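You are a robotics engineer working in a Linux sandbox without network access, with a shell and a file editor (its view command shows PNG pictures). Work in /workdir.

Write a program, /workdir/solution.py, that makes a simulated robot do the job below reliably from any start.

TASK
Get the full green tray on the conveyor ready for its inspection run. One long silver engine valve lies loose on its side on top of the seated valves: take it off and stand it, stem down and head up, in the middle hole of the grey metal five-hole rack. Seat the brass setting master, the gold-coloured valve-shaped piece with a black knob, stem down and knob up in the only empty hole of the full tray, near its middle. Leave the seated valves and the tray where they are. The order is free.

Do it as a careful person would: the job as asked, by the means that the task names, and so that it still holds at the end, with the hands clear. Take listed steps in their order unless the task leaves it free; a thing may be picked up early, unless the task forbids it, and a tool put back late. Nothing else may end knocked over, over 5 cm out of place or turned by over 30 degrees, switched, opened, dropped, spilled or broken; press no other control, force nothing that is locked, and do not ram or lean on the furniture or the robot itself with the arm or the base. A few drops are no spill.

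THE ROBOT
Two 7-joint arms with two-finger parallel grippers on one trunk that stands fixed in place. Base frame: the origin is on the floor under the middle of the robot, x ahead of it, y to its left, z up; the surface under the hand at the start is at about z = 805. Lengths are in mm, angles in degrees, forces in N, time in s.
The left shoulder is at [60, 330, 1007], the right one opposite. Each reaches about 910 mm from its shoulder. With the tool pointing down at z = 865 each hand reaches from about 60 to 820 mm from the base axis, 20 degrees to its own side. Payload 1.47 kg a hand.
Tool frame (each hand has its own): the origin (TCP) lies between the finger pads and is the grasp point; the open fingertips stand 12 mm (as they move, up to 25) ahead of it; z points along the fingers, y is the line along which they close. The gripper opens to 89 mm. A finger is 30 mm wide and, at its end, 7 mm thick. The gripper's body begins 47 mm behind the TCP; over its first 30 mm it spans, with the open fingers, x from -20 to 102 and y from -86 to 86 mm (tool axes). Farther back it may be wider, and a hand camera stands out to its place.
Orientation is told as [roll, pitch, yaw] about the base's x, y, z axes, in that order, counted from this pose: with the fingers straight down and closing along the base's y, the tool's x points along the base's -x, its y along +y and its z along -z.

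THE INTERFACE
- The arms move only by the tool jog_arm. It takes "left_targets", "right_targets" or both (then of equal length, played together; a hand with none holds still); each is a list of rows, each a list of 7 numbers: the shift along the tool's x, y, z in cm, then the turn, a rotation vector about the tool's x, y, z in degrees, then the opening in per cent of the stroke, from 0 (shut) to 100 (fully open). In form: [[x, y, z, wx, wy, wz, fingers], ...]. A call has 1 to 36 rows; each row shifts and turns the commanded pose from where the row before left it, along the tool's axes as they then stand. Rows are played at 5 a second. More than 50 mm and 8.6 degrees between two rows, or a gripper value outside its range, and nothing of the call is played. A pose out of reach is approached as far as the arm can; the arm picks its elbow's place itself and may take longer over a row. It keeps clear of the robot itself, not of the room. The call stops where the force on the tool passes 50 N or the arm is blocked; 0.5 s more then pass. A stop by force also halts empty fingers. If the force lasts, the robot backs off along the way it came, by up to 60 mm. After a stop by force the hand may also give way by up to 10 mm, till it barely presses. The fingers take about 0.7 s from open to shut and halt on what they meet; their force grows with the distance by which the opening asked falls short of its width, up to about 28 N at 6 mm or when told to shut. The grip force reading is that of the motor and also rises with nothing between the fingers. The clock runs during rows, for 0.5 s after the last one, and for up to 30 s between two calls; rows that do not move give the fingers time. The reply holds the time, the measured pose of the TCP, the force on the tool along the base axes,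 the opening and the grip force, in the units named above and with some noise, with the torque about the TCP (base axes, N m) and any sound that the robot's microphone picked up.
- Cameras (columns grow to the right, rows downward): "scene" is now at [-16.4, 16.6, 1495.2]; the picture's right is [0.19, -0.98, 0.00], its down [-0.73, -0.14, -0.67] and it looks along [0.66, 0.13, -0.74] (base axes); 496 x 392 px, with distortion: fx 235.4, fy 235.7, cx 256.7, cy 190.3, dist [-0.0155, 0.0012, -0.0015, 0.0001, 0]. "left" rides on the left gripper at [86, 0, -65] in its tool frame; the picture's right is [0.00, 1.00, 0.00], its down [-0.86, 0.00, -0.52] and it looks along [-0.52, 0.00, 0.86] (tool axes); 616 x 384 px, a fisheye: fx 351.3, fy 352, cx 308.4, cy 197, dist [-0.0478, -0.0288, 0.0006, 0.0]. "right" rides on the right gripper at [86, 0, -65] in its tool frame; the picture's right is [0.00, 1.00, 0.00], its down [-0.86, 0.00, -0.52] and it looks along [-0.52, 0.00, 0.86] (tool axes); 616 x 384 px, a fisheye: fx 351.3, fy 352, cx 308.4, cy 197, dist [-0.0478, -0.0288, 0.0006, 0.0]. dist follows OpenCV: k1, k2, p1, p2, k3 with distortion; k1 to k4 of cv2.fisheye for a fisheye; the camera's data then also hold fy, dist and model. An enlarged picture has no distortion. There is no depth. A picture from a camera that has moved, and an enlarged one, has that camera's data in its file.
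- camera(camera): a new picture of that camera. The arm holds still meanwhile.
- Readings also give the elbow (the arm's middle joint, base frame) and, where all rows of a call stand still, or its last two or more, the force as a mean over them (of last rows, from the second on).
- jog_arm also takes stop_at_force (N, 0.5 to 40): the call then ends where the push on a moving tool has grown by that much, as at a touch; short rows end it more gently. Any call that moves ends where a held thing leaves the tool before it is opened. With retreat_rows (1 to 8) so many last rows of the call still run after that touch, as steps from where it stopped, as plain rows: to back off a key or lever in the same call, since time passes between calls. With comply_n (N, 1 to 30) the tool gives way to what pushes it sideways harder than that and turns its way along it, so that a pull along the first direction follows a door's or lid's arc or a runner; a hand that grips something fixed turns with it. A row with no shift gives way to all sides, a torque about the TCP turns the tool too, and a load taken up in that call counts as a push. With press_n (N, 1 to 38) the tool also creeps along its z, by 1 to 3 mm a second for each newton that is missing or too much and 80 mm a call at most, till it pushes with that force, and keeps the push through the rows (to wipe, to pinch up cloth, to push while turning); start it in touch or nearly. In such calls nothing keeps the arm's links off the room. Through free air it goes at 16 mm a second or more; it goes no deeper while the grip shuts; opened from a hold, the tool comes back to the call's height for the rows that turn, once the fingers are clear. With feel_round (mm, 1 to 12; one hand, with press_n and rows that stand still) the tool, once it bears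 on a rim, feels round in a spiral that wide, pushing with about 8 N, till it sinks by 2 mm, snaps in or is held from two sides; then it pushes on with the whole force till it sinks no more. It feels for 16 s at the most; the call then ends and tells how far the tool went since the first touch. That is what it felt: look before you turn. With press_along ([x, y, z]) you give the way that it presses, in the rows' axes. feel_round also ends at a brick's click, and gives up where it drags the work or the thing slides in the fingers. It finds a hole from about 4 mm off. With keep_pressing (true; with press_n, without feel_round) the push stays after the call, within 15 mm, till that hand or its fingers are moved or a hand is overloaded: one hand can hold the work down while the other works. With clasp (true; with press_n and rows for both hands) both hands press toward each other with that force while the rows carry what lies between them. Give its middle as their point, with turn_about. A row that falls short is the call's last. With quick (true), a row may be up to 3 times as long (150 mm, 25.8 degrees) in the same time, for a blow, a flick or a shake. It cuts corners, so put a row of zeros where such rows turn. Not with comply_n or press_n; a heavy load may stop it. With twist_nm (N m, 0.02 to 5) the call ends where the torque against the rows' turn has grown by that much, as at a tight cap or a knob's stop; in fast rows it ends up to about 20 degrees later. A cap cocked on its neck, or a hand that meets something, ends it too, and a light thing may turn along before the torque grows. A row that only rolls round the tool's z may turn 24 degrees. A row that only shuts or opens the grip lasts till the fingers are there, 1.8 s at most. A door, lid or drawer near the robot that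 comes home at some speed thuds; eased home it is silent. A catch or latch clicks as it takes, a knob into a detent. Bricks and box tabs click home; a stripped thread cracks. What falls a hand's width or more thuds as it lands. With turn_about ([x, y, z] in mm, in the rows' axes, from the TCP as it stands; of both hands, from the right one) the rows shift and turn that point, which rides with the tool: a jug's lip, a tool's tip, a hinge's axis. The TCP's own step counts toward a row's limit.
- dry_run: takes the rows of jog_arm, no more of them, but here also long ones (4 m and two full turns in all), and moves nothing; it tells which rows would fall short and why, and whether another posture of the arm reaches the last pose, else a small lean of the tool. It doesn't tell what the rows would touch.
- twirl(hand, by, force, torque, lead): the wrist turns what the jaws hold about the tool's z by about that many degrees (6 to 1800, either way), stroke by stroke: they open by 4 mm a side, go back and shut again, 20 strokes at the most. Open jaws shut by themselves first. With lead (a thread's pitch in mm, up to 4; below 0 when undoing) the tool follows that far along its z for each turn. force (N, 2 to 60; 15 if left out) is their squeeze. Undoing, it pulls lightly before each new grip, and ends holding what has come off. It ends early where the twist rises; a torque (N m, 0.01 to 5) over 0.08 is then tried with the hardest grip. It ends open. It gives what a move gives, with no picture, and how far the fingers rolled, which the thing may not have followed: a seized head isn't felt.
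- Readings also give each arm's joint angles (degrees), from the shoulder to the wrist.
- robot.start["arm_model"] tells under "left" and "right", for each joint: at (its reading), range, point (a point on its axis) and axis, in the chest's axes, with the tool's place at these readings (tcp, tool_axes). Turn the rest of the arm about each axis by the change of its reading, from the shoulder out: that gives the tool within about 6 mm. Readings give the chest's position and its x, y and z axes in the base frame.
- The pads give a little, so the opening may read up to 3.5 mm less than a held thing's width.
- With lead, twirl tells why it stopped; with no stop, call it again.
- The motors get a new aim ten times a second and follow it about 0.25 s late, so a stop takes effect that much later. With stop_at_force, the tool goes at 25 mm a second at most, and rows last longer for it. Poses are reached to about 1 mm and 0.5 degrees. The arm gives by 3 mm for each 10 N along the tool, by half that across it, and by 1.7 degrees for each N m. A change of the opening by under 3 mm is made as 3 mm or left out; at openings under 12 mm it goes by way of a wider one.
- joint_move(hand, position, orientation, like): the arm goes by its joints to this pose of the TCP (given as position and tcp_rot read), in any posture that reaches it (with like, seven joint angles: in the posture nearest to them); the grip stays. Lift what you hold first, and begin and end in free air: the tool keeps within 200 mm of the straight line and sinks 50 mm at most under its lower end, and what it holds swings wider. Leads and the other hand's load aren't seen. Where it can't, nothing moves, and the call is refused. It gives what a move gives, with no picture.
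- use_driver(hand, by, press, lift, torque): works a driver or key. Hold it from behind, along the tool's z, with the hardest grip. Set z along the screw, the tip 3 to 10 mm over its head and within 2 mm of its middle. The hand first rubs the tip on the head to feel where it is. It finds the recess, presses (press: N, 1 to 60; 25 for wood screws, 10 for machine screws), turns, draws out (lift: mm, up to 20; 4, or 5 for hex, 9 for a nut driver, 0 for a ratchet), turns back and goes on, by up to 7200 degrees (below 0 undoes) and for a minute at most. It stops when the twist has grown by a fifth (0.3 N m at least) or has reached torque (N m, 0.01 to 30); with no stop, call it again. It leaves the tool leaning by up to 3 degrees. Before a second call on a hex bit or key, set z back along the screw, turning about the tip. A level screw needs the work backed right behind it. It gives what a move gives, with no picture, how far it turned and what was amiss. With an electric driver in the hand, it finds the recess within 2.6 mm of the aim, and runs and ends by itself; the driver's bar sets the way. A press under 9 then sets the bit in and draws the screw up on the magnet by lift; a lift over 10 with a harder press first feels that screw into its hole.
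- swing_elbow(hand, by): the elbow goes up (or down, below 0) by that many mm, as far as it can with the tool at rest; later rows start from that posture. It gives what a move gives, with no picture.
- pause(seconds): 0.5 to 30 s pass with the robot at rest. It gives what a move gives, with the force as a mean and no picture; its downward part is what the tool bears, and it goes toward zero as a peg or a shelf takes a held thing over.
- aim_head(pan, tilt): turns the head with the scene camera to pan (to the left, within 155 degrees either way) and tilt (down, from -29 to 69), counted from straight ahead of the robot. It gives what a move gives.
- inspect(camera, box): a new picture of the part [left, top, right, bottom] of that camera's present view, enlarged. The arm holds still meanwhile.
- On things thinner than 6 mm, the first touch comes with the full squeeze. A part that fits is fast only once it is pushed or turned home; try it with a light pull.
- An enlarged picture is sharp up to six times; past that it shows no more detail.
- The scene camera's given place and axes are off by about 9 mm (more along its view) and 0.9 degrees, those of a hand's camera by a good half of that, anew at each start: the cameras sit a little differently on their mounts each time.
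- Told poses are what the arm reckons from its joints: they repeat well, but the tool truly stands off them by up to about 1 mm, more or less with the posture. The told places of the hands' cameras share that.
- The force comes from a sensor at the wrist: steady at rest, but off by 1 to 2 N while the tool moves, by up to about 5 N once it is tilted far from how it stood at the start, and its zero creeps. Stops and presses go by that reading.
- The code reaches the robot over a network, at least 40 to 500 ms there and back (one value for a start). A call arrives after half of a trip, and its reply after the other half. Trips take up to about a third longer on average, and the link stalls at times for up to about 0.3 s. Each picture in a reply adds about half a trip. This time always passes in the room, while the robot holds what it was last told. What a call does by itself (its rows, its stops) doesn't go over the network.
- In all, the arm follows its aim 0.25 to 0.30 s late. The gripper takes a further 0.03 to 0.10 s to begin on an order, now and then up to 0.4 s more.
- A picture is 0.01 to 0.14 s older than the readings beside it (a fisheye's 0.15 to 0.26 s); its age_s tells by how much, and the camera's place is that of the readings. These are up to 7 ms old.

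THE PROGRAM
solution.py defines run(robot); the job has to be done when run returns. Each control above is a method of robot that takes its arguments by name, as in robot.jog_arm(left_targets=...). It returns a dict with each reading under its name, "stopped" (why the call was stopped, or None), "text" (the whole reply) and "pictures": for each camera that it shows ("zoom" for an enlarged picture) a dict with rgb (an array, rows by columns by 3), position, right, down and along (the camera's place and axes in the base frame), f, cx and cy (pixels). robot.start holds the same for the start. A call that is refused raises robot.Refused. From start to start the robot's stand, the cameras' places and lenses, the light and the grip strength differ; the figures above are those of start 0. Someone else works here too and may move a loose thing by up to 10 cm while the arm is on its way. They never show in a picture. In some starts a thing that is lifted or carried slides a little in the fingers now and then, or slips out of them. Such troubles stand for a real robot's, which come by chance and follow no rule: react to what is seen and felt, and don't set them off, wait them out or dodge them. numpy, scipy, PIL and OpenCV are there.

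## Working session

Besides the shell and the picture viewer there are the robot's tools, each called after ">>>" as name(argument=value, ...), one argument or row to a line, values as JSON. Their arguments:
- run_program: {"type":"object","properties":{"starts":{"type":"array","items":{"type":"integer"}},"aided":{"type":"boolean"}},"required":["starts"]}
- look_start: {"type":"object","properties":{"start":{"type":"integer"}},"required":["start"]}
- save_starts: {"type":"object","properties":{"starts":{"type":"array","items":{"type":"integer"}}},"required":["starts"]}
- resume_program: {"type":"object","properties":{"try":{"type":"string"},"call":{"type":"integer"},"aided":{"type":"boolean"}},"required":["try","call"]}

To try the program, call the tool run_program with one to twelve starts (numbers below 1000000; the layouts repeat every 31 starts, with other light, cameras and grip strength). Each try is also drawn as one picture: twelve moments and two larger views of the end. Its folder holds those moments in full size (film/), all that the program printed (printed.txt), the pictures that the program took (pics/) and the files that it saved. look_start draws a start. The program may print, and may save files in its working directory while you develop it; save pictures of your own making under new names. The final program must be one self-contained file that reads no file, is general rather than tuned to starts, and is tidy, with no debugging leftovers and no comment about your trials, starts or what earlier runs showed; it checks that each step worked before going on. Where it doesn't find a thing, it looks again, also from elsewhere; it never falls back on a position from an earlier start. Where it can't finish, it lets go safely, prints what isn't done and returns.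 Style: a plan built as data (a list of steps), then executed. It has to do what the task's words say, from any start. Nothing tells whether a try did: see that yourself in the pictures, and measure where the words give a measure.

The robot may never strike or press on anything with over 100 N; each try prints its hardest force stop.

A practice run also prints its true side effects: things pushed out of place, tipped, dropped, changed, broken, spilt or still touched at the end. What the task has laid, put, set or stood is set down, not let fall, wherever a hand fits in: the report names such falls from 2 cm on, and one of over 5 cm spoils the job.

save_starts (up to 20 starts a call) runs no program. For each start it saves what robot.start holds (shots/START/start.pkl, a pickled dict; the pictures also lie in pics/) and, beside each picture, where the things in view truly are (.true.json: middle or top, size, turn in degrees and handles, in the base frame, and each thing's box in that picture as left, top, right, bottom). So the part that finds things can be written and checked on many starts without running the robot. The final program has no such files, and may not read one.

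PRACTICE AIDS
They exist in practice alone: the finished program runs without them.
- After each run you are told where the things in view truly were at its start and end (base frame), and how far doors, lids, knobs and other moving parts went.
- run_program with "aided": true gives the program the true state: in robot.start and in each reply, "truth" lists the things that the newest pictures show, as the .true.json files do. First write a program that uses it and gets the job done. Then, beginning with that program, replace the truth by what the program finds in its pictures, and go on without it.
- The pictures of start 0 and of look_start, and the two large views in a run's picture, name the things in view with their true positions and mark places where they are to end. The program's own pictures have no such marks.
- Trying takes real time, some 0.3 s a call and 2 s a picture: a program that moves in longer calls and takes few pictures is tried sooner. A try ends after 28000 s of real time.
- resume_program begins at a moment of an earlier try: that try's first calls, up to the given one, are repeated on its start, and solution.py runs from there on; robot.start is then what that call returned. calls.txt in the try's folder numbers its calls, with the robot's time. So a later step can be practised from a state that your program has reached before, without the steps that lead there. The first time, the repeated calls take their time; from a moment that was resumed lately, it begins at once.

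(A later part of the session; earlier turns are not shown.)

```bash
cd /workdir/dev; cat p_robot.py; cat p_relief.py; cat build.py; cat dbg.sh; ls /workdir; ls /workdir/tries 2>/dev/null | tail -20
```

```text
# ---------------------------------------------------------------- the robot

def finger_tips(opening):
    """Corners of the fingertips, in the tool frame."""
    reach = np.interp(opening, [27, 53, STROKE], [FINGER_REACH, 22.5, 12])
    return np.array([(x, side * (opening / 2 + y), reach - back) for side in (1, -1) for y in (0, 7)
                     for x, back in ((-15, 3), (-12, 0), (12, 0), (15, 3))])


@lru_cache
def hand_points(opening):
    """Points all through a hand, in the tool frame."""
    corners = np.vstack([finger_tips(opening), HAND_CORNERS + np.sign(HAND_CORNERS) * [0, opening / 2 - 10, 0]])
    blocks = [corners[(corners[:, 2] >= low) & (corners[:, 2] <= high)]
              for low, high in ((-20, FINGER_REACH), (-47, -20), (-150, -47), (-280, -150))]
    points = np.vstack([np.linspace(block[:, None], block, 9).reshape(-1, 3) for block in blocks])
    return points[np.unique(points // 4, axis=0, return_index=True)[1]]


def stretch(hand, pose):
    """The least distance from the shoulder to the wrist, which lies on a circle behind the tool."""
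    x, y, z = pose.to_own(SHOULDER[hand])
    return np.hypot(z + WRIST_BEHIND, np.hypot(x, y) - WRIST_ASIDE)


def room_between(one, other):
    """The gap between two hands at these poses, each taken as a cluster of balls."""
    centres, radii = HAND_BALLS[:, :3], HAND_BALLS[:, 3]
    return (np.linalg.norm(one.to_base(centres)[:, None] - other.to_base(centres), axis=2) - radii - radii[:, None]).min()


def looking(eye, target, fingers_side):
    """The tool pose whose camera looks from eye at target, with the fingers to that side."""
    along = unit(np.subtract(target, eye))
    right = unit(np.cross(fingers_side, along))
    R = np.column_stack([right, np.cross(along, right), along]) @ LENS_AXES.T
    return Pose(eye - R @ LENS_AT, R)


class Rig:
    """The robot, driven by poses in the base frame."""

    def __init__(self, robot):
        self.robot = robot
        self.reading = robot.start
        self.fingers = {hand: STROKE for hand in SHOULDER}
        self.mount = {camera: np.zeros(6) for camera in ("left", "right", "scene")}
        self.held = None    # the part in the worker's fingers, in its tool frame
        self.lost = None    # where it was when it slipped out

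    def pose(self, hand):
        angles = Rotation.from_euler("xyz", self.reading[hand + "_tcp_rot"], degrees=True)
        return Pose(self.reading[hand + "_position"], angles.as_matrix() @ TOOL_DOWN)

    def joints(self, hand):
        return np.array(self.reading[hand + "_joint angles"])

    def wrist_is_flipped(self, hand):
        return self.joints(hand)[5] < 0

    def opening(self, hand):
        return self.reading[hand + "_opening"]

    def load(self, hand):
        return self.held if hand == WORKER else None

    def raised(self, hand, pose, floor, way=UP):
        """The pose, moved that way till the hand and its load clear the floor: a height, or a function of x."""
        load = [self.held.ends] if self.load(hand) else []
        x, _, z = pose.to_base(np.vstack([finger_tips(self.opening(hand)), HAND_CORNERS, *load])).T
        return pose.shifted(max(0.0, np.max((floor(x) if callable(floor) else floor) - z)) * way / way[2])

    def route(self, hand, stops, floor):
        """Poses by way of the stops that turn the way the wrist allows and, but for the last, stay over the floor."""
        def arm_heading(pose):
            return heading_of(pose.to_base([0, 0, -200.0]) - SHOULDER[hand])

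        here, lead = self.pose(hand), self.held.middle if self.load(hand) else np.zeros(3)
        swing, yaw = here.swing_and_yaw()
        wrist = self.joints(hand)[6] * (1 if hand == "left" else -1)
        yaw += 360 * round((arm_heading(here) + 180 + wrist - yaw) / 360)
        poses = [here]
        for stop in stops:
            new_swing, new_yaw = stop.swing_and_yaw()
            middle = yaw if here.gap(stop)[1] < 10 else arm_heading(stop) + 180
            new_yaw += 360 * round((middle - new_yaw) / 360)
            degrees = np.linalg.norm(new_swing - swing) + abs(new_yaw - yaw)
            start, way = here.to_base(lead), stop.to_base(lead) - here.to_base(lead)
            for t in np.linspace(0, 1, 2 + int(max(np.linalg.norm(way) / 70, degrees / 18)))[1:]:
                R = turn(swing + t * (new_swing - swing)) @ turn((yaw + t * (new_yaw - yaw)) * UP) @ TOOL_DOWN
                poses.append(Pose(start + t * way - R @ lead, R))
            here, swing, yaw = stop, new_swing, new_yaw
        return [*(self.raised(hand, pose, floor) for pose in poses), here]

    def rows(self, hand, poses):
        percent = min(100.0, 100 * self.fingers[hand] / STROKE)
        return {hand + "_targets": [[*map(float, a.to_own(b.p) / 10), *map(float, turn_of(a.R.T @ b.R)), percent]
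                                    for a, b in zip([self.pose(hand), *poses], poses)]}

    def reaches(self, hand, poses):
        """Whether the arm can pass through these poses, which lie close enough to be joined straight."""
        other = self.pose(WATCHER if hand == WORKER else WORKER)
        if min(room_between(pose, other) for pose in poses) < min(10, room_between(self.pose(hand), other) - 3):
            debug("too near the other hand", hand, poses[-1].p.round())
            return False
        try:
            text = self.robot.dry_run(**self.rows(hand, poses))["text"]
        except self.robot.Refused:
            debug("refused")
            return False
        debug("dry", hand, poses[-1].p.round(), round(stretch(hand, poses[-1])), text[:200])
        return "fall short" not in text

    def take_in(self, reply):
        self.reading = reply
        if self.held and self.opening(WORKER) < 0.8:
            self.lost, self.held = self.held.carried_by(self.pose(WORKER)), None
            raise Slip(f"the {self.lost.part.name} slipped out of the fingers")

    def play(self, hand, poses, step, angle=6.0, **options):
        """Passes through the poses in rows no longer than step; returns why the arm stopped early, or None."""
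        lags = 0
        while poses:
            fine = []
            for a, b in zip([self.pose(hand), *poses], poses):
                shift, twist = b.p - a.p, turn_of(a.R.T @ b.R)
                count = int(max(np.linalg.norm(shift) / step, np.linalg.norm(twist) / angle) - 1e-6) + 1
                fine += [Pose(a.p + shift * k / count, a.R @ turn(twist * k / count)) for k in range(1, count + 1)]
            now, poses = fine[:36], fine[36:]
            before = np.linalg.norm(self.reading[hand + "_contact_force"])
            reply = self.robot.jog_arm(**self.rows(hand, now), **options)
            debug_play(self, hand, now[-1], reply)
            self.take_in(reply)
            if reply["stopped"]:
                return reply["stopped"]
            if not options and np.linalg.norm(reply[hand + "_contact_force"]) > max(9, before + 3):
                return "it presses on something"
            off, askew = self.pose(hand).gap(now[-1])
            if off > 10 or askew > 4:
                lags, poses = lags + 1, [now[-1], *poses]
                if lags > 2 or off > 50 or np.linalg.norm(reply[hand + "_contact_force"]) > 8:
                    return "it fell short"
        return None

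    def move(self, hand, poses, step=40.0):
        stopped = self.play(hand, poses, min(step, 25.0) if self.load(hand) else step)
        if stopped:
            raise Trouble(f"the {hand} arm did not get there: {stopped}")

    def settle(self, goal):
        """A short, slow move of the worker that ends exactly at the goal."""
        for _ in range(3):
            if self.pose(WORKER).gap(goal)[0] > 0.6 or self.pose(WORKER).gap(goal)[1] > 0.7:
                self.move(WORKER, [goal, goal], 10.0)

    def travel(self, hand, goal, floor, then=(), via=()):
        """Goes to the goal if the arm reaches it and the poses in then; says whether it went."""
        route = self.route(hand, [*via, goal], floor)
        if not self.reaches(hand, [*route, *then]):
            return False
        self.move(hand, route)
        return True

    def feel(self, goal, step, force):
        """Moves the worker slowly toward the goal; says whether a touch stopped it."""
        return bool(self.play(WORKER, [goal], step, 2.0, stop_at_force=force))

    def set_fingers(self, width):
        if width != self.fingers[WORKER]:
            self.fingers[WORKER] = width
            self.play(WORKER, [self.pose(WORKER)] * 3, 1.0)

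    def repose(self, hand, pose, joints):
        """Goes to the pose by the joints, so as to end in the posture nearest to these angles."""
        angles = Rotation.from_matrix(pose.R @ TOOL_DOWN).as_euler("xyz", degrees=True)
        self.take_in(self.robot.joint_move(hand=hand, position=pose.p.tolist(), orientation=angles.tolist(), like=joints))
        debug_play(self, hand, pose, self.reading)

    def picture(self, camera):
        self.take_in(self.robot.pause(seconds=0.5))
        reply = self.robot.camera(camera=camera)
        keep(camera, camera, reply, self)
        return View(reply["pictures"][camera], self.mount[camera])

    def close_up(self, hand, points, margin):
        """An enlarged picture from a hand's camera that holds these points, with some mm round them."""
        self.take_in(self.robot.pause(seconds=0.5))
        tool = self.pose(hand)
        right, down, along = (tool.R @ LENS_AXES).T
        wide = View(dict(self.robot.start["pictures"][hand], position=tool.to_base(LENS_AT),
                         right=right, down=down, along=along), self.mount[hand])
        pixels = wide.project(points)
        half = np.ptp(pixels, axis=0).max() / 2 + margin * wide.scale(np.mean(points, 0))
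        half = np.clip(half, 52, wide.size.min() / 2)
        middle = np.clip((pixels.min(0) + pixels.max(0)) / 2, half, wide.size - half)
        reply = self.robot.inspect(camera=hand, box=[int(v) for v in (*(middle - half), *(middle + half))])
        keep("zoom", hand, reply, self)
        return View(reply["pictures"]["zoom"], self.mount[hand], wide)


# ---------------------------------------------------------------- heights of the things round a part

def smoothest(cost):
    """Per cell, the index along the last axis that keeps both the cost and the steps to its neighbours low."""
    total = np.zeros_like(cost)
    for axis, way in product((0, 1), (1, -1)):
        run = 0 * np.moveaxis(cost, axis, 0)[0]
        for line, sums in zip(*(np.moveaxis(each, axis, 0)[::way] for each in (cost, total))):
            run = line + np.minimum(np.minimum(run, ndimage.minimum_filter1d(run, 3) + 0.014), 0.08)
            run -= run.min(1, keepdims=True)
            sums += run
    return total.argmin(2)


def rises_seen(layer, others, rises):
    """For each pixel of a layer, the rise along its ray at which the other layers agree with it best."""
    costs = []
    for rise in rises:
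        total, weight = 0.015, 0.3
        for other in others:
            near, far = 1 - rise / layer.eye[2], 1 - rise / other.eye[2]
            warp = np.column_stack([np.eye(2) * near / far, (other.eye + (layer.eye * (1 - near) - other.eye) / far)[:2]])
            seen, shown = (cv2.warpAffine(each, warp, each.shape[:2], flags=cv2.INTER_LINEAR | cv2.WARP_INVERSE_MAP)
                           for each in (other.image, other.mask))
            change = seen - layer.image
            change = cv2.transform(np.abs(change - 0.85 * cv2.blur(change, (11, 11))), np.full((1, 3), 1 / 3))
            total, weight = total + np.minimum(cv2.blur(change, (3, 3)), 0.12) * shown, weight + shown
        costs.append((total / weight + 9e-5 * rise) * layer.mask)
    return np.where(layer.mask > 0, rises[smoothest(np.stack(costs, -1).astype(np.float32))], np.nan)


def heights_seen(views, cells, lie):
    """The highest surface in each cell that several views see, leaving out the lying part."""
    Layer = namedtuple("Layer", "image mask eye")       # a view laid on the cells' level; lengths in its pixels
    pixel, rises = 1.5, np.arange(-28.0, 114, 2)
    grid = level_grid(cells.mean((0, 1)), np.ptp(cells[..., 0]) / 2 + 45, pixel)
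    layers = [Layer(np.log(view.sample(grid, cv2.GaussianBlur(view.rgb.astype(np.float32), (0, 0), 0.7)) + 15),
                    np.float32(view.shows(grid) & ~lie.hides(grid, view, 9)), (view.eye.p - grid[0, 0]) / pixel)
              for view in views]
    rise, solid, empty = rises[:, None, None], 0, 0
    for layer in layers:
        surface = rises_seen(layer, [other for other in layers if other is not layer], rises)
        ground = layer.eye + ((cells - grid[0, 0]) / pixel - layer.eye) / (1 - rise / layer.eye[2])[..., None]
        seen = ndimage.map_coordinates(surface, [ground[..., 1], ground[..., 0]], order=0, cval=np.nan)
        solid, empty = solid + (np.abs(rise - seen) < 3), empty + (rise > seen + 3)
    real = (solid >= 2) & (solid > empty)
    tops = cells[..., 2] + pixel * np.max(np.where(real, rise - 2, rise[0]), 0)
    return tops[tuple(ndimage.distance_transform_edt(~real.any(0), return_indices=True)[1])]


class Relief:
    """What stands round a lying part. Small round bumps count as knobs, which may be controls."""

    CELL = 3.0

    def __init__(self, views, lie):
        cells = level_grid(at_height(lie.middle, BENCH_Z + 42), 180, self.CELL)
        tops = ndimage.median_filter(heights_seen(views, cells, lie), 3)
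        usual = ndimage.median_filter(tops, 7)
        tops = np.where(tops > usual + 25, usual, tops)
        summits = np.dstack([cells[..., :2], tops])
        edges = sum((view.sample(summits, edginess(view.rgb)) > 0.35) & view.shows(summits)
                    & ~lie.hides(summits, view, 22) for view in views)
        labels, count = ndimage.label(tops > BENCH_Z + 7)
        has_edges = np.bincount(labels[edges >= 3], minlength=count + 1) > 5
        self.tops = np.where((labels > 0) & has_edges[labels], tops, BENCH_Z)
        ridges = np.maximum(*(ndimage.grey_opening(self.tops, size) for size in ((13, 1), (1, 13))))
        on_a_box = (ndimage.minimum_filter(self.tops, 11) > BENCH_Z + 25) & (ndimage.maximum_filter(self.tops, 7) < TRAY_Z - 15)
        knobs = (self.tops > ridges + 4) & on_a_box
        self.knob_tops = ndimage.maximum_filter((self.tops + 9) * knobs, 7)
        self.corner = at_height(cells[0, 0], BENCH_Z - 15)
        inside = self.corner[2] + self.CELL * np.arange(90)[:, None, None] < self.tops
        self.depths = self.CELL * (ndimage.distance_transform_edt(inside) - ndimage.distance_transform_edt(~inside))

    def risk(self, pose, opening, backs):
        """By how many mm a hand, so far back from this pose, comes too near to something; much more for a knob."""
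        points = np.vstack([pose.to_base(hand_points(opening) - back * UP) for back in backs])
        cells = (points - self.corner).T[::-1] / self.CELL
        plain = ndimage.map_coordinates(self.depths, cells, order=1, cval=-99).max() + 5
        knob = np.max(ndimage.map_coordinates(self.knob_tops, cells[1:], order=0) - points[:, 2]) + 5
        return max(plain, 0) + 4 * max(knob, 0)
import sys,re
parts=['geom','outline','tray']+(['relief'] if 'Relief(' in open('/workdir/dev/p_job.py').read() else [])+['robot','job']
src=''.join(open(f'/workdir/dev/p_{n}.py').read() for n in parts)
if 'final' in sys.argv:
    src=''.join(l for l in src.splitlines(True) if not re.match(r'\s*(debug|debug_play|debug_relief|keep)\(',l))
else:
    src+=open('/workdir/dev/p_debug.py').read()
    for a in sys.argv[1:]: src+=open(f'/workdir/dev/{a}').read()
compile(src,'s','exec'); open('/workdir/solution.py','w').write(src); print(len(src.splitlines()),'lines')
#!/bin/bash
# usage: dbg.sh run [from-pattern] [n]
f=$(ls -d /workdir/runs/$1* | head -1)/debug.txt
awk -v p="${2:-.}" 'f||$0~p{f=1;print}' $f | grep -v "every row is in reach" | sed -e 's/left hand would fall short://; s/right hand would fall short://; s/  */ /g; s/\[ /[/g; s/array//g; s/np.float64//g' | cut -c1-${W:-190} | head -${3:-150}
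dev
pics
runs
shots
solution.py
start0
```

```bash
cd /workdir/dev; W=260 ./dbg.sh 025_start2 "slipped out" 400 | grep -n -v "^play\|^spot\|^rack spot" | head -170
```

```text
1:TROUBLE stand the loose valve in the rack's middle hole the long valve slipped out of the fingers
10:pic 44 zoom left view_pair [('l', 338, -420, 813, 11, 84), ('b', 310, 170, 814, 0, 83), ('v', 265, -325, 826, 0, 0)]
11:dry left [79. -136. 1095.] 307 row 4, 5 (row 4: the arm would meet the robot's body; short by 53.0 mm and 10.0 degrees; no clear posture reaches the last pose from here; it does with the tool turned by [
13:pic 45 zoom left view_pair [('l', 338, -420, 813, 11, 84), ('b', 310, 170, 814, 0, 83), ('v', 265, -325, 826, 0, 0)]
14:seat [265. -325.33 847.99] [[2.8, 0.8, 0.0, 0.5], [2.1, 2.0, -0.0, 0.6]] [[0.79, 0.84, 0.88, 0.86, 0.78], [0.71, 0.63, 0.66, 0.67, 0.67]]
15:stands long valve [273. -339.81 914.76] [265.39 -321.15 806.62] 0.07
16:stands long valve [256.38 -369.37 911.85] [271.74 -369.75 802.93] 0.13
17:stands long valve [261.08 -280.2 915.14] [264.51 -279.47 805.19] 0.09
18:stands long valve [281.92 -418.55 915.64] [263.66 -414.99 807.22] 0.02
19:stands long valve [276.5 -220.94 919.93] [265.09 -231.05 810.99] 0.06
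21:pic 46 zoom left overview [('l', 338, -420, 813, 11, 84), ('b', 310, 170, 814, 0, 83), ('v', 265, -325, 826, 0, 0)]
23:colour long valve 0.0
25:colour long valve 0.0
27:colour long valve 0.0
29:colour long valve 0.0
31:colour long valve 0.0
33:colour long valve 0.0
35:colour long valve 0.0
37:colour long valve 0.0
39:colour long valve 0.03
41:colour long valve 0.13
43:colour long valve 0.0
45:colour long valve 0.0
47:pic 47 zoom left measure [('l', 338, -420, 813, 11, 84), ('b', 310, 170, 814, 0, 83), ('v', 265, -325, 826, 0, 0)]
49:pic 48 zoom left measure [('l', 338, -420, 813, 11, 84), ('b', 310, 170, 814, 0, 83)]
50:best_fit [332.74 -365.72 819.88] [348.5 -473.99 808.52] 0.5 free [332.73 -365.69 819.97] [348.52 -473.97 808.71] 0.51
51:found long valve [332.74 -365.72 819.88] [348.5 -473.99 808.52] 0.5
53:pic 49 left left relief_round [('l', 338, -420, 813, 11, 84), ('b', 310, 170, 814, 0, 83), ('v', 265, -325, 826, 0, 0)]
55:pic 50 left left relief_round [('l', 338, -420, 813, 11, 84), ('b', 310, 170, 814, 0, 83), ('v', 265, -325, 826, 0, 0)]
57:pic 51 left left relief_round [('l', 338, -420, 813, 11, 84), ('b', 310, 170, 814, 0, 83), ('v', 265, -325, 826, 0, 0)]
59:pic 52 left left relief_round [('l', 338, -420, 813, 11, 84), ('b', 310, 170, 814, 0, 83), ('v', 265, -325, 826, 0, 0)]
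60:grips 1 [(3.7, 0.0, (38.0, 31, 1, 0))]
63:pic 53 zoom left pick [('l', 338, -420, 813, 11, 84), ('b', 310, 170, 814, 0, 83), ('v', 265, -325, 826, 0, 0)]
64:hover (38.0, 31, 1, 0) [332.13 -364.34 819.63] [348.03 -472.6 808.27] 0.47
69:held [32.01 -0.45 1.73] [-0.86 -0.01 0.52]
72:TROUBLE stand the loose valve in the rack's middle hole the long valve slipped out of the fingers
79:pic 54 zoom left view_pair [('l', 326, -441, 813, -6, 84), ('b', 310, 170, 814, 0, 83), ('v', 265, -325, 826, 0, 0)]
80:dry left [81. -136. 1095.] 307 row 4, 5 (row 4: the arm would meet the robot's body; short by 52.0 mm and 10.0 degrees; no clear posture reaches the last pose from here; it does with the tool turned by [
82:pic 55 zoom left view_pair [('l', 326, -441, 813, -6, 84), ('b', 310, 170, 814, 0, 83), ('v', 265, -325, 826, 0, 0)]
83:seat [267.41 -323.93 847.99] [[0.5, -0.7, 0.0, -0.0], [-0.4, 1.5, -0.0, -0.0]] [[0.81, 0.85, 0.88, 0.85, 0.79], [0.7, 0.64, 0.66, 0.67, 0.66]]
84:stands long valve [268.54 -332.64 920.16] [262.59 -319.91 811.07] 0.16
85:stands long valve [262.76 -363.61 925.26] [262.23 -366.79 815.31] 0.12
86:stands long valve [261.34 -283.81 915.67] [265.43 -277.19 805.94] 0.08
87:stands long valve [283.61 -419.52 917.11] [265.04 -415.64 808.76] 0.02
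88:stands long valve [277.14 -221.05 918.89] [272.64 -231.7 809.5 ] 0.09
90:pic 56 zoom left overview [('l', 326, -441, 813, -6, 84), ('b', 310, 170, 814, 0, 83), ('v', 265, -325, 826, 0, 0)]
92:colour long valve 0.0
94:colour long valve 0.0
96:colour long valve 0.0
98:colour long valve 0.0
100:colour long valve 0.0
102:colour long valve 0.0
104:colour long valve 0.0
106:colour long valve 0.0
108:colour long valve 0.0
110:colour long valve 0.0
112:colour long valve 0.0
114:colour long valve 0.0
116:pic 57 zoom left measure [('l', 326, -441, 813, -6, 84), ('b', 310, 170, 814, 0, 83), ('v', 265, -325, 826, 0, 0)]
118:pic 58 zoom left measure [('l', 326, -441, 813, -6, 84), ('b', 310, 170, 814, 0, 83)]
119:best_fit [327.42 -384.9 818.91] [330.36 -494.29 807.73] 0.49 free [327.56 -384.87 818.66] [330.2 -494.34 808.29] 0.49
120:found long valve [327.42 -384.9 818.91] [330.36 -494.29 807.73] 0.49
121:dry left [301. -361. 1087.] 559 row 4, 5, 6 (row 4: joint 1 at its end (1 is at the shoulder); short by 50.0 mm and 9.0 degrees; another posture of the arm reaches the last pose)
122:dry left [282. -373. 1091.] 572 row 3, 4, 5, 6 (row 3: joint 1 at its end (1 is at the shoulder); short by 4.0 mm and 1.0 degrees; another posture of the arm reaches the last pose)
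123:too near the other hand left [272. -394. 1094.]
124:dry left [344. -368. 1094.] 600 row 3, 4, 5 (row 3: joint 1 at its end (1 is at the shoulder); short by 40.0 mm and 6.0 degrees; another posture of the arm reaches the last pose)
125:dry left [323. -358. 1091.] 570 row 3, 4, 5 (row 3: joint 1 at its end (1 is at the shoulder); short by 29.0 mm and 5.0 degrees; another posture of the arm reaches the last pose)
126:dry left [245. -342. 1095.] 510 row 4, 5, 6 (row 4: joint 1 at its end (1 is at the shoulder); short by 30.0 mm and 5.0 degrees; another posture of the arm reaches the last pose)
127:dry left [205. -400. 1094.] 615 row 4, 5, 6, 7 (row 4: joint 1 at its end (1 is at the shoulder); short by 60.0 mm and 10.0 degrees; another posture of the arm reaches the last pose)
128:dry left [288. -354. 1101.] 618 row 5, 6, 7, 8, 9 (row 5: joint 1 at its end (1 is at the shoulder); short by 22.0 mm and 10.0 degrees; another posture of the arm reaches the last pose)
129:dry left [399. -309. 1104.] 562 row 3, 4 (row 3: joint 1 at its end (1 is at the shoulder); short by 36.0 mm and 6.0 degrees; another posture of the arm reaches the last pose)
130:dry left [357. -342. 1097.] 571 row 3, 4, 5 (row 3: joint 1 at its end (1 is at the shoulder); short by 18.0 mm and 3.0 degrees; another posture of the arm reaches the last pose)
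131:dry left [458. -297. 1110.] 603 row 3 (row 3: joint 1 at its end (1 is at the shoulder); short by 36.0 mm and 5.0 degrees; another posture of the arm reaches the last pose)
132:dry left [380. -323. 1105.] 580 row 3, 4, 5 (row 3: joint 1 at its end (1 is at the shoulder); short by 18.0 mm and 4.0 degrees; another posture of the arm reaches the last pose)
133:dry left [422. -308. 1097.] 605 row 4, 5, 6 (row 4: joint 1 at its end (1 is at the shoulder); short by 16.0 mm and 6.0 degrees; another posture of the arm reaches the last pose)
135:pic 59 left left relief_round [('l', 326, -441, 813, -6, 84), ('b', 310, 170, 814, 0, 83), ('v', 265, -325, 826, 0, 0)]
136:dry left [198. -402. 1104.] 596 row 2, 3, 4, 5 (row 2: joint 1 at its end (1 is at the shoulder); short by 49.0 mm and 9.0 degrees; another posture of the arm reaches the last pose)
137:dry left [223. -401. 1104.] 613 row 2, 3, 4, 5, 6 (row 2: joint 1 at its end (1 is at the shoulder); short by 31.0 mm and 10.0 degrees; another posture of the arm reaches the last pose)
138:dry left [180. -352. 1104.] 516 row 2, 3, 4, 5 (row 2: joint 1 at its end (1 is at the shoulder); short by 39.0 mm and 8.0 degrees; another posture of the arm reaches the last pose)
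139:dry left [153. -366. 1108.] 536 row 2, 3, 4, 5 (row 2: joint 1 at its end (1 is at the shoulder); short by 49.0 mm and 10.0 degrees; another posture of the arm reaches the last pose)
140:dry left [139. -391. 1110.] 575 row 2, 3, 4, 5 (row 2: joint 1 at its end (1 is at the shoulder); short by 60.0 mm and 11.0 degrees; another posture of the arm reaches the last pose)
141:dry left [163. -390. 1110.] 585 row 2, 3, 4, 5, 6 (row 2: joint 1 at its end (1 is at the shoulder); short by 38.0 mm and 11.0 degrees; another posture of the arm reaches the last pose)
142:dry left [254. -366. 1102.] 615 row 2, 3, 4, 5, 6, 7, 8 (row 2: joint 1 at its end (1 is at the shoulder); short by 11.0 mm and 8.0 degrees; another posture of the arm reaches the last pose)
143:dry left [182. -298. 1111.] 453 row 3, 4, 5, 6 (row 3: joint 1 at its end (1 is at the shoulder); short by 9.0 mm and 3.0 degrees; another posture of the arm reaches the last pose)
144:dry left [290. -331. 1098.] 535 row 2, 3, 4, 5, 6 (row 2: joint 1 at its end (1 is at the shoulder); short by 8.0 mm and 5.0 degrees; another posture of the arm reaches the last pose)
145:dry left [191. -342. 1103.] 594 row 2, 3, 4, 5, 6, 7, 8, 9, 10 (row 2: joint 1 at its end (1 is at the shoulder); short by 10.0 mm and 5.0 degrees; another posture of the arm reaches the last pose)
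146:TROUBLE stand the loose valve in the rack's middle hole what stands round the long valve cannot be seen
150:pic 60 zoom left view_pair [('l', 326, -441, 813, -6, 84), ('b', 310, 170, 814, 0, 83), ('v', 265, -325, 826, 0, 0)]
151:dry left [81. -135. 1095.] 307 row 4, 5 (row 4: the arm would meet the robot's body; short by 52.0 mm and 10.0 degrees; no clear posture reaches the last pose from here; it does with the tool turned by [
153:pic 61 zoom left view_pair [('l', 326, -441, 813, -6, 84), ('b', 310, 170, 814, 0, 83), ('v', 265, -325, 826, 0, 0)]
154:seat [267.48 -323.55 847.98] [[0.4, -0.9, 0.0, -0.0], [-0.2, 0.7, -0.0, -0.1]] [[0.79, 0.85, 0.88, 0.86, 0.79], [0.71, 0.64, 0.66, 0.67, 0.68]]
155:stands long valve [269.08 -333.12 919.23] [261.83 -319.19 810.36] 0.15
156:stands long valve [255.6 -372.25 927.82] [269.29 -365.12 818.91] 0.09
157:stands long valve [261.84 -281.68 916.04] [265.44 -280.19 806.11] 0.07
158:stands long valve [280.08 -419.28 916.95] [266.67 -416.06 807.82] 0.0
159:stands long valve [277.88 -218.85 918.15] [272.58 -233.05 809.2 ] 0.08
161:pic 62 zoom left overview [('l', 326, -441, 813, -6, 84), ('b', 310, 170, 814, 0, 83), ('v', 265, -325, 826, 0, 0)]
163:colour long valve 0.0
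165:colour long valve 0.0
167:colour long valve 0.0
169:colour long valve 0.0
171:colour long valve 0.0
173:colour long valve 0.0
175:colour long valve 0.0
177:colour long valve 0.0
179:colour long valve 0.0
181:colour long valve 0.0
183:pic 63 zoom left measure [('l', 326, -441, 813, -6, 84), ('b', 310, 170, 814, 0, 83), ('v', 265, -325, 826, 0, 0)]
185:pic 64 zoom left measure [('l', 326, -441, 813, -6, 84), ('b', 310, 170, 814, 0, 83)]
186:best_fit [327.53 -385.1 819.31] [330.67 -494.44 807.72] 0.49 free [327.79 -384.87 818.73] [330.46 -494.34 808.35] 0.45
187:found long valve [327.53 -385.1 819.31] [330.67 -494.44 807.72] 0.49
188:dry left [301. -361. 1087.] 559 row 4, 5, 6 (row 4: joint 1 at its end (1 is at the shoulder); short by 50.0 mm and 9.0 degrees; another posture of the arm reaches the last pose)
189:dry left [282. -374. 1091.] 572 row 3, 4, 5, 6 (row 3: joint 1 at its end (1 is at the shoulder); short by 5.0 mm and 1.0 degrees; another posture of the arm reaches the last pose)
190:too near the other hand left [272. -394. 1094.]
191:dry left [344. -368. 1094.] 600 row 3, 4, 5 (row 3: joint 1 at its end (1 is at the shoulder); short by 41.0 mm and 6.0 degrees; another posture of the arm reaches the last pose)
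192:dry left [323. -358. 1091.] 570 row 3, 4, 5 (row 3: joint 1 at its end (1 is at the shoulder); short by 31.0 mm and 5.0 degrees; another posture of the arm reaches the last pose)
193:dry left [245. -342. 1095.] 510 row 4, 5, 6 (row 4: joint 1 at its end (1 is at the shoulder); short by 31.0 mm and 6.0 degrees; another posture of the arm reaches the last pose)
194:dry left [205. -400. 1094.] 616 row 4, 5, 6, 7 (row 4: joint 1 at its end (1 is at the shoulder); short by 62.0 mm and 10.0 degrees; another posture of the arm reaches the last pose)
195:dry left [288. -355. 1101.] 618 row 5, 6, 7, 8, 9 (row 5: joint 1 at its end (1 is at the shoulder); short by 24.0 mm and 10.0 degrees; another posture of the arm reaches the last pose)
196:dry left [399. -309. 1104.] 562 row 3, 4 (row 3: joint 1 at its end (1 is at the shoulder); short by 37.0 mm and 6.0 degrees; another posture of the arm reaches the last pose)
197:dry left [357. -342. 1097.] 572 row 3, 4, 5 (row 3: joint 1 at its end (1 is at the shoulder); short by 19.0 mm and 3.0 degrees; another posture of the arm reaches the last pose)
198:dry left [458. -297. 1110.] 603 row 3 (row 3: joint 1 at its end (1 is at the shoulder); short by 36.0 mm and 5.0 degrees; another posture of the arm reaches the last pose)
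199:dry left [380. -324. 1105.] 580 row 3, 4, 5 (row 3: joint 1 at its end (1 is at the shoulder); short by 17.0 mm and 4.0 degrees; another posture of the arm reaches the last pose)
200:dry left [422. -309. 1097.] 605 row 4, 5, 6 (row 4: joint 1 at its end (1 is at the shoulder); short by 16.0 mm and 6.0 degrees; another posture of the arm reaches the last pose)
202:pic 65 left left relief_round [('l', 326, -441, 813, -6, 84), ('b', 310, 170, 814, 0, 83), ('v', 265, -325, 826, 0, 0)]
203:dry left [198. -402. 1104.] 596 row 2, 3, 4, 5 (row 2: joint 1 at its end (1 is at the shoulder); short by 48.0 mm and 9.0 degrees; another posture of the arm reaches the last pose)
204:dry left [223. -401. 1104.] 613 row 2, 3, 4, 5, 6 (row 2: joint 1 at its end (1 is at the shoulder); short by 31.0 mm and 10.0 degrees; another posture of the arm reaches the last pose)
205:dry left [180. -353. 1104.] 516 row 2, 3, 4, 5 (row 2: joint 1 at its end (1 is at the shoulder); short by 39.0 mm and 8.0 degrees; another posture of the arm reaches the last pose)
206:dry left [154. -366. 1108.] 537 row 2, 3, 4, 5 (row 2: joint 1 at its end (1 is at the shoulder); short by 49.0 mm and 10.0 degrees; another posture of the arm reaches the last pose)
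207:dry left [139. -391. 1110.] 575 row 2, 3, 4, 5 (row 2: joint 1 at its end (1 is at the shoulder); short by 60.0 mm and 11.0 degrees; another posture of the arm reaches the last pose)
208:dry left [163. -391. 1110.] 585 row 2, 3, 4, 5, 6 (row 2: joint 1 at its end (1 is at the shoulder); short by 37.0 mm and 11.0 degrees; another posture of the arm reaches the last pose)
209:dry left [254. -366. 1102.] 615 row 2, 3, 4, 5, 6, 7, 8 (row 2: joint 1 at its end (1 is at the shoulder); short by 12.0 mm and 8.0 degrees; another posture of the arm reaches the last pose)
210:dry left [182. -298. 1111.] 454 row 3, 4, 5, 6 (row 3: joint 1 at its end (1 is at the shoulder); short by 3.0 mm and 1.0 degrees; another posture of the arm reaches the last pose)
211:dry left [290. -331. 1098.] 535 row 2, 3, 4, 5, 6 (row 2: joint 1 at its end (1 is at the shoulder); short by 7.0 mm and 5.0 degrees; another posture of the arm reaches the last pose)
212:dry left [262. -316. 1107.] 551 row 3, 4, 5, 6, 7, 8 (row 3: joint 1 at its end (1 is at the shoulder); short by 12.0 mm and 13.0 degrees; another posture of the arm reaches the last pose)
213:TROUBLE stand the loose valve in the rack's middle hole what stands round the long valve cannot be seen
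217:pic 66 zoom left view_pair [('l', 326, -441, 813, -6, 84), ('b', 310, 170, 814, 0, 83), ('v', 265, -325, 826, 0, 0)]
218:dry left [81. -135. 1095.] 307 row 4, 5 (row 4: the arm would meet the robot's body; short by 51.0 mm and 10.0 degrees; no clear posture reaches the last pose from here; it does with the tool turned by [
220:pic 67 zoom left view_pair [('l', 326, -441, 813, -6, 84), ('b', 310, 170, 814, 0, 83), ('v', 265, -325, 826, 0, 0)]
221:seat [267.61 -323.65 847.98] [[0.2, -1.1, 0.0, 0.1], [-0.1, 0.5, -0.0, -0.0]] [[0.8, 0.85, 0.87, 0.85, 0.78], [0.71, 0.64, 0.64, 0.66, 0.64]]
222:stands long valve [272.93 -340.15 914.14] [266.81 -326.97 805.1 ] 0.14
223:stands long valve [255.94 -372.66 927.84] [267.88 -365.35 818.74] 0.08
224:stands long valve [260.52 -277.92 915.25] [267.07 -282.32 805.53] 0.09
225:stands long valve [284.06 -417.91 918.95] [264.66 -413.65 810.76] 0.05
226:stands long valve [275.59 -219.98 920.65] [273.14 -232.35 811.38] 0.09
228:pic 68 zoom left overview [('l', 326, -441, 813, -6, 84), ('b', 310, 170, 814, 0, 83), ('v', 265, -325, 826, 0, 0)]
230:colour long valve 0.0
232:colour long valve 0.0
234:colour long valve 0.0
236:colour long valve 0.0
238:colour long valve 0.0
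240:colour long valve 0.0
242:colour long valve 0.0
244:colour long valve 0.0
246:colour long valve 0.0
248:colour long valve 0.0
250:colour long valve 0.0
252:colour long valve 0.0
254:pic 69 zoom left measure [('l', 326, -441, 813, -6, 84), ('b', 310, 170, 814, 0, 83), ('v', 265, -325, 826, 0, 0)]
256:pic 70 zoom left measure [('l', 326, -441, 813, -6, 84), ('b', 310, 170, 814, 0, 83), ('v', 265, -325, 826, 0, 0)]
257:best_fit [330.22 -498.59 817.82] [325.75 -389.26 806.59] 0.4 free [329.56 -503.67 805.64] [326.11 -393.82 801.07] 0.48
259:pic 71 zoom left measure [('l', 326, -441, 813, -6, 84), ('b', 310, 170, 814, 0, 83), ('v', 265, -325, 826, 0, 0)]
261:pic 72 zoom left measure [('l', 326, -441, 813, -6, 84), ('b', 310, 170, 814, 0, 83), ('v', 265, -325, 826, 0, 0)]
262:best_fit [329.49 -495.7 817.63] [332.18 -386.3 806.41] 0.34 free [329.75 -501.44 804.94] [327.91 -391.74 812.74] 0.41
263:found long valve [329.49 -495.7 817.63] [332.18 -386.3 806.41] 0.34
265:pic 73 zoom left measure [('l', 326, -441, 813, -6, 84), ('b', 310, 170, 814, 0, 83), ('v', 265, -325, 826, 0, 0)]
267:pic 74 zoom left measure [('l', 326, -441, 813, -6, 84), ('b', 310, 170, 814, 0, 83), ('v', 265, -325, 826, 0, 0)]
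268:best_fit [330.4 -499. 817.86] [325.37 -389.67 806.87] 0.37 free [329.46 -504.18 804.33] [326.28 -394.25 801.82] 0.46
270:pic 75 zoom left measure [('l', 326, -441, 813, -6, 84), ('b', 310, 170, 814, 0, 83), ('v', 265, -325, 826, 0, 0)]
272:pic 76 zoom left measure [('l', 326, -441, 813, -6, 84), ('b', 310, 170, 814, 0, 83), ('v', 265, -325, 826, 0, 0)]
```

```bash
cd /workdir/dev; W=230 ./dbg.sh 025_start2 "cannot be reached safely" 2000 | grep -v "^spot\|^rack spot\|^colour\|^stands\|^pic\|^seat" | head -40; echo ....; W=200 ./dbg.sh 025_start2 "." 5000 | grep -v "^spot\|^rack spot\|^colour\|^stands\|^pic\|^seat" | grep -B14 "cannot be reached safely" | cut -c1-200; echo ....;  W=200 ./dbg.sh 025_start2 "." 5000 | grep -v "^spot\|^rack spot\|^colour\|^pic\|^seat" | tail -32; cat p_debug.py
```

```text
TROUBLE stand the loose valve in the rack's middle hole the long valve cannot be reached safely
play 1062.8 <genexpr> l [263.4 -68.6 1116.8] off [2.1 0. -0.4] J [45 -39 24 151 70 8 -8] ez 1264 F [0.0, -0.4, -0.3] open 88.8 
dry left [81. -136. 1095.] 307 row 4, 5 (row 4: the arm would meet the robot's body; short by 43.0 mm and 8.0 degrees; no clear posture reaches the last pose from here; it does with the tool turned by [-
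play 1072.1 <genexpr> l [123.8 -113. 1116.8] off [0.1 -1. -0.1] J [73 -38 17 156 39 -1 -74] ez 1268 F [0.4, -0.3, -0.7] open 88.8 
play 1087.3 overview l [302.9 -273. 1087.8] off [-0.5 -1.1 -0.2] J [36 13 35 96 -12 42 7] ez 1282 F [-0.1, 0.1, -0.2] open 88.8 
play 1113.8 <genexpr> l [163.6 -207.7 1101.9] off [0. -0.2 -0.1] J [9 -33 61 144 -24 -19 32] ez 1266 F [0.4, -0.9, -0.5] open 88.8 
play 1120.2 <genexpr> l [443. -201.2 1113.6] off [-0.3 0.5 0.7] J [40 39 -11 57 -113 -63 140] ez 1202 F [0.2, -0.3, -0.3] open 88.8 
best_fit [325.89 -386.07 819.21] [329.31 -495.33 806.94] 0.48 free [324.9 -385.29 821.18] [327.73 -494.68 810. ] 0.6
found long valve [325.89 -386.07 819.21] [329.31 -495.33 806.94] 0.48
dry left [299. -362. 1087.] 560 row 4, 5, 6 (row 4: the arm is stretched; short by 44.0 mm and 8.0 degrees; another posture of the arm reaches the last pose)
dry left [281. -374. 1091.] 572 row 4, 5, 6 (row 4: the arm is stretched; short by 57.0 mm and 10.0 degrees; another posture of the arm reaches the last pose)
too near the other hand left [271. -395. 1094.]
dry left [343. -369. 1094.] 600 row 2, 3, 4, 5 (row 2: the arm is stretched; short by 10.0 mm and 2.0 degrees; another posture of the arm reaches the last pose)
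dry left [322. -359. 1091.] 571 row 3, 4, 5 (row 3: the arm is stretched; short by 50.0 mm and 9.0 degrees; another posture of the arm reaches the last pose)
play 1135.3 <genexpr> l [243.6 -342.8 1095.3] off [-0.8 1.3 -0.4] J [93 61 -91 29 -103 -68 165] ez 1151 F [0.1, -0.4, -0.7] open 88.8 
dry left [398. -310. 1104.] 562 row 2, 3, 4, 5 (row 2: the arm is stretched; short by 53.0 mm and 10.0 degrees; another posture of the arm reaches the last pose)
dry left [356. -343. 1097.] 572 row 2, 3, 4 (row 2: the arm is stretched; short by 57.0 mm and 12.0 degrees; another posture of the arm reaches the last pose)
dry left [457. -298. 1110.] 603 row 2, 3, 4, 5, 6 (row 2: the arm is stretched; short by 55.0 mm and 10.0 degrees; another posture of the arm reaches the last pose)
dry left [379. -324. 1105.] 580 row 2, 3, 4, 5, 6 (row 2: the arm is stretched; short by 35.0 mm and 12.0 degrees; another posture of the arm reaches the last pose)
dry left [421. -309. 1097.] 605 row 2, 3, 4, 5, 6 (row 2: the arm is stretched; short by 45.0 mm and 10.0 degrees; another posture of the arm reaches the last pose)
play 1142.4 <genexpr> l [313.6 -286.9 1094. ] off [0.1 -1.3 0.3] J [101 57 -94 73 -79 -71 133] ez 1169 F [0.0, -0.4, 0.0] open 88.8 
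dry left [197. -403. 1104.] 597 row 3, 4, 5 (row 3: the arm is stretched; short by 43.0 mm and 8.0 degrees; another posture of the arm reaches the last pose)
dry left [221. -402. 1104.] 614 row 3, 4, 5, 6 (row 3: the arm is stretched; short by 27.0 mm and 9.0 degrees; another posture of the arm reaches the last pose)
dry left [179. -353. 1104.] 517 row 4, 5 (row 4: the arm is stretched; short by 16.0 mm and 3.0 degrees; another posture of the arm reaches the last pose)
dry left [152. -367. 1108.] 537 row 4, 5 (row 4: the arm is stretched; short by 49.0 mm and 9.0 degrees; another posture of the arm reaches the last pose)
dry left [137. -392. 1110.] 576 row 3, 4, 5 (row 3: the arm is stretched; short by 28.0 mm and 5.0 degrees; another posture of the arm reaches the last pose)
dry left [162. -392. 1110.] 586 row 3, 4, 5, 6 (row 3: the arm is stretched; short by 12.0 mm and 3.0 degrees; another posture of the arm reaches the last pose)
dry left [252. -367. 1102.] 616 row 3, 4, 5, 6, 7, 8 (row 3: the arm is stretched; short by 5.0 mm and 3.0 degrees; another posture of the arm reaches the last pose)
play 1151.4 <genexpr> l [180.4 -298.5 1111.1] off [0.2 0.1 -0.2] J [121 62 -108 77 -84 -73 98] ez 1159 F [0.3, -0.2, 0.0] open 88.8 
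grips 1 [(5.0, 0.0, (38.0, 31, 1, 0))]
dry left [327. -415. 835.] 624 row 6, 7, 8, 9, 10, 11, 12, 13, 14, 15, 16, 17 (row 6: joint 7 at its end (1 is at the shoulder); short by 15.0 mm and 15.0 degrees; another posture of the arm reaches the 
play 1165.3 park l [330. 420. 1130.] off [3.9 -0.5 1.1] J [108 10 -134 97 -173 -90 103] ez 1302 F [-0.4, 0.6, 0.2] open 88.8 
TROUBLE stand the loose valve in the rack's middle hole it found no way there; nothing moved
play 1172.5 repose l [330. 420. 1130.] off [0.2 -0.2 0. ] J [5 -37 -14 122 -9 95 -58] ez 1271 F [-0.4, -0.1, 0.1] open 88.8 
play 1177.5 <genexpr> l [731.7 147. 1158.9] off [1.4 2. 0.6] J [14 23 1 68 0 59 0] ez 1257 F [-0.3, 0.2, 0.3] open 88.8 
play 1184.6 <genexpr> l [665. 5.3 1158.9] off [-0.7 0.1 -0.6] J [23 20 7 73 -3 56 1] ez 1265 F [0.4, 0.3, -0.3] open 88.8 
hole [768.7 88.41 929. ]
play 1192.4 overview l [280.6 261.4 1084.9] off [-0.4 0. -0.8] J [18 -81 0 158 -1 71 1] ez 1106 F [0.1, -0.1, -0.3] open 88.8 
play 1227.2 <genexpr> l [352.7 198.3 992.8] off [0.3 0.3 0.2] J [29 -33 -10 143 7 67 -12] ez 1281 F [-0.2, 0.3, -0.1] open 88.8 
play 1236.1 <genexpr> l [202.5 148. 1000.3] off [-0.9 0.5 0.9] J [21 -82 63 156 9 77 95] ez 1070 F [-0.3, 0.3, -0.4] open 88.8 
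....
found long valve [730.33 17.54 943.12] [730.46 -91.76 930.72] 0.13
play 1025.5 <genexpr> l [301. -361.8 1087.1] off [-0.6 -0.4 -0.1] J [32 33 52 81 -42 40 23] ez 1234 F [0.0, -0.5, -0.6] open 88.8 
play 1030.3 <genexpr> l [399.7 -309.6 1103.9] off [1.2 0.2 0.4] J [9 42 69 82 -24 38 7] ez 1211 F [-0.2, -0.2, -0.1] open 88.8 
play 1035.2 <genexpr> l [315.3 -286.6 1094. ] off [-0.9 -0.8 0.3] J [2 20 68 111 -30 11 19] ez 1275 F [0.0, -0.1, -0.2] open 88.8 
play 1040.4 <genexpr> l [198.2 -402.8 1104.1] off [0.4 -0.1 -1.4] J [62 37 40 65 -60 61 31] ez 1217 F [-0.5, -0.2, -0.1] open 88.8 
grips 0 []
grips 7 [(5.0, 0.0, (58.0, -24, 1, 0)), (5.3, 0.0, (58.0, -34, 1, 0)), (6.1, 1.4, (38.0, -34, 1, 0)), (6.3, 1.0, (38.0, -44, 1, 0))]
too near the other hand left [329. -424. 835.]
too near the other hand left [329. -427. 835.]
too near the other hand left [329. -445. 835.]
play 1057.2 park l [330. 420. 1130.] off [2. -0.3 -1.9] J [20 -40 -23 121 -15 96 -50] ez 1261 F [-0.5, 0.1, 0.1] open 88.8 
too near the other hand left [329. -424. 835.]
dry left [329. -427. 835.] 637 row 14 (row 14: the arm is stretched; short by 30.0 mm and 5.0 degrees; another posture of the arm reaches the last pose)
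too near the other hand left [329. -445. 835.]
TROUBLE stand the loose valve in the rack's middle hole the long valve cannot be reached safely
....
play 2039.9 <genexpr> l [377.8 20.1 999.9] off [-0.5 0.4 -0.4] J [107 -28 -63 127 -6 57 -2] ez 1276 F [-0.2, 0.2, -0.6] open 88.8 
play 2046.4 <genexpr> l [202.1 -0.8 998.7] off [-0. 0.6 0. ] J [72 -29 23 152 -56 63 101] ez 1286 F [-0.3, 0.0, -0.4] open 88.8 
best_fit [329.33 -63.59 818.63] [329.41 45.91 808.2 ] 0.51 free [329.36 -63.59 818.56] [329.39 45.93 808.22] 0.51
found long valve [329.33 -63.59 818.63] [329.41 45.91 808.2 ] 0.51
grips 1 [(3.3, 0.0, (38.0, 31, 1, 0))]
play 2061.6 hover l [329.3 -65.6 898.4] off [-0.2 -0.3 -0.1] J [65 24 -4 96 -11 83 -25] ez 1254 F [-0.6, -0.2, 0.0] open 88.8 
hover (38.0, 31, 1, 0) [329.85 -64.25 818.32] [329.24 45.26 807.98] 0.38
play 2066.6 close_on l [329.3 -65.7 898.1] off [0. 0. 0.] J [65 24 -4 96 -11 83 -25] ez 1254 F [-0.3, -0.3, -0.2] open 19.2 
play 2070.2 close_on l [329.5 -39.7 843.3] off [0.3 1. -0.3] J [64 23 -4 107 -12 73 -25] ez 1256 F [-0.2, -0.1, -0.5] open 19.2 
play 2072.4 close_on l [329.5 -35.8 835.2] off [0.3 0.1 -0.2] J [63 24 -4 108 -11 72 -25] ez 1254 F [0.0, 0.2, -0.4] open 19.2 
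play 2074.4 close_on l [329.8 -35.7 835. ] off [0. -0.1 0.1] J [63 24 -4 108 -11 72 -25] ez 1254 F [-0.2, 0.4, -0.2] open 5.6 
held [32.53 0.34 2.96] [-0.86 -0.01 0.51]
play 2076.0 close_on l [329.8 -42.3 863.6] off [-0.8 -0.2 0.2] J [63 22 -4 104 -11 76 -25] ez 1258 F [-0.3, 0.0, -0.4] open 5.6 
play 2081.8 carry l [261.6 -305.4 956.6] off [-0.5 0.1 -0.5] J [68 22 5 124 4 -25 -4] ez 1258 F [-0.1, -0.3, -1.0] open 5.6 
play 2085.3 <genexpr> r [386.8 -379.6 1099.3] off [-0.2 -0.2 0.3] J [30 -21 -40 111 3 99 -9] ez 1295 F [-0.6, -2.3, -1.5] open 5.6 
play 2091.2 <genexpr> r [374.8 -224.3 1105.2] off [0.4 0.4 -0.3] J [36 -14 -2 109 -20 104 32] ez 1304 F [0.2, -1.4, -2.4] open 5.6 
in hand [265.93 -323.72 981.37] [265.95 -325.39 871.38] 0.54 was [267.2 -323.4 982.13] [267.12 -323.46 872.13]
play 2098.7 settle l [260.5 -306.2 947.6] off [-0.2 0.1 0. ] J [69 23 5 123 4 -25 -5] ez 1256 F [0.5, -0.5, -1.3] open 5.6 
play 2102.8 insert l [260.5 -306.2 904.6] off [-0.6 -0.3 0.9] J [67 29 8 123 6 -30 -8] ez 1237 F [0.2, -0.3, -0.5] open 5.6 
play 2105.5 insert l [260.5 -306.2 896.6] off [0.8 0. 0.6] J [67 31 8 123 6 -32 -8] ez 1233 F [-0.2, -0.3, -0.3] open 5.6 
short -0.4
play 2107.6 let_go l [261.3 -306.2 897.2] off [0.3 0.3 -0.3] J [67 31 8 123 5 -32 -8] ez 1232 F [0.1, -0.6, -0.5] open 55.2 
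play 2109.9 withdraw l [243.6 -248.9 943.3] off [0. -0.2 0.1] J [64 16 10 137 5 -31 -6] ez 1274 F [0.5, -0.5, -0.3] open 55.2 
play 2112.0 withdraw l [243.6 -249.1 943.4] off [-0.1 -0.3 -0.1] J [64 16 10 137 5 -31 -6] ez 1274 F [0.3, -0.7, -0.4] open 88.8 
play 2115.8 park r [250. -540. 1150.] off [0.3 0.1 1.8] J [35 -58 -36 114 -34 115 -32] ez 1196 F [0.1, -0.9, -1.9] open 88.8 
play 2117.6 repose r [250. -540. 1150.] off [0.3 -0.2 -0.5] J [3 -43 -28 117 -20 102 -53] ez 1252 F [0.3, -1.1, -2.0] open 88.8 
play 2122.5 <genexpr> l [261.9 -69.9 1116.8] off [-2. -0.8 -0.4] J [62 -38 8 157 32 -1 21] ez 1269 F [0.0, -0.5, -1.2] open 88.8 
dry left [80. -136. 1095.] 307 row 4, 5 (row 4: the arm would meet the robot's body; short by 43.0 mm and 8.0 degrees; no clear posture reaches the last pose from here; it does with the tool turned by
play 2131.8 <genexpr> l [122.1 -113.7 1116.8] off [0.1 0.4 0.5] J [80 -38 1 158 -9 -2 -38] ez 1269 F [0.3, -0.8, -0.7] open 88.8 
stands long valve [257.81 -328.07 921.51] [267.83 -322.35 812.12] 0.49
play 2143.1 park l [330. 420. 1130.] off [1.4 -0.4 0.3] J [47 -51 -34 119 -27 104 -34] ez 1226 F [-0.1, -0.2, -0.3] open 88.8 
play 2145.2 repose l [330. 420. 1130.] off [0. -0.1 0.3] J [5 -37 -14 122 -9 95 -58] ez 1271 F [-0.4, -0.1, -0.3] open 88.8 


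import pickle
np.set_printoptions(precision=2, suppress=True, linewidth=200)
LOG = []
def debug(*a):
    with open("debug.txt", "a") as f:
        print(*[round(float(x), 2) if isinstance(x, (float, np.floating)) else x for x in a], file=f)
def keep(kind, camera, reply, rig):
    import sys
    names, f = [], sys._getframe(2)
    while f and len(names) < 4:
        names.append(f.f_code.co_name); f = f.f_back
    LOG.append(dict(kind=kind, camera=camera, pic=list(reply["pictures"].values())[0], truth=reply.get("truth"), mount=rig.mount[camera].copy(),
                    reading={k: v for k, v in rig.reading.items() if k not in ("pictures", "truth", "arm_model")}, by=names))
    debug("pic", len(LOG), kind, camera, names[0], [(t["name"][0], *[round(v) for v in t["centre"]], round(t["yaw"]), t["tilt"]) for t in reply.get("truth") or [] if t["name"] in ("long engine valve", "brass setting master", "valve sample rack")])
    pickle.dump(LOG[-1], open("log%03d.pkl" % len(LOG), "wb"))
def sound(reading):
    return [l for l in reading["text"].splitlines() if "sound" in l.lower() or "heard" in l.lower() or "thud" in l.lower()] or ""
def debug_play(rig, hand, goal, r):
    import sys
    f = sys._getframe(1)
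    while f.f_code.co_name in ("play", "play_with_drops", "move", "travel", "feel", "set_fingers"):
        f = f.f_back
    debug("play", r["time_s"], f.f_code.co_name, hand[0], goal.p.round(1), "off", (np.array(r[hand + "_position"]) - goal.p).round(1), "J", np.round(r[hand + "_joint angles"]).astype(int), "ez", round(r[hand + "_elbow"][2]), "F", r[hand + "_contact_force"], "open", r["left_opening"], r["stopped"] or "", sound(r), [l for l in r["text"].splitlines() if not l.startswith(("left_", "right_", "time_s", "chest", "head pan", "left joints", "right joints", "stopped", "heard"))] or "")
def debug_relief(relief, lie):
    pickle.dump(dict(tops=np.maximum(relief.tops, relief.knob_tops), corner=relief.corner, face=lie.face, axis=lie.axis, brass=lie.part.brass), open("relief%03d.pkl" % len(LOG), "wb"))
```

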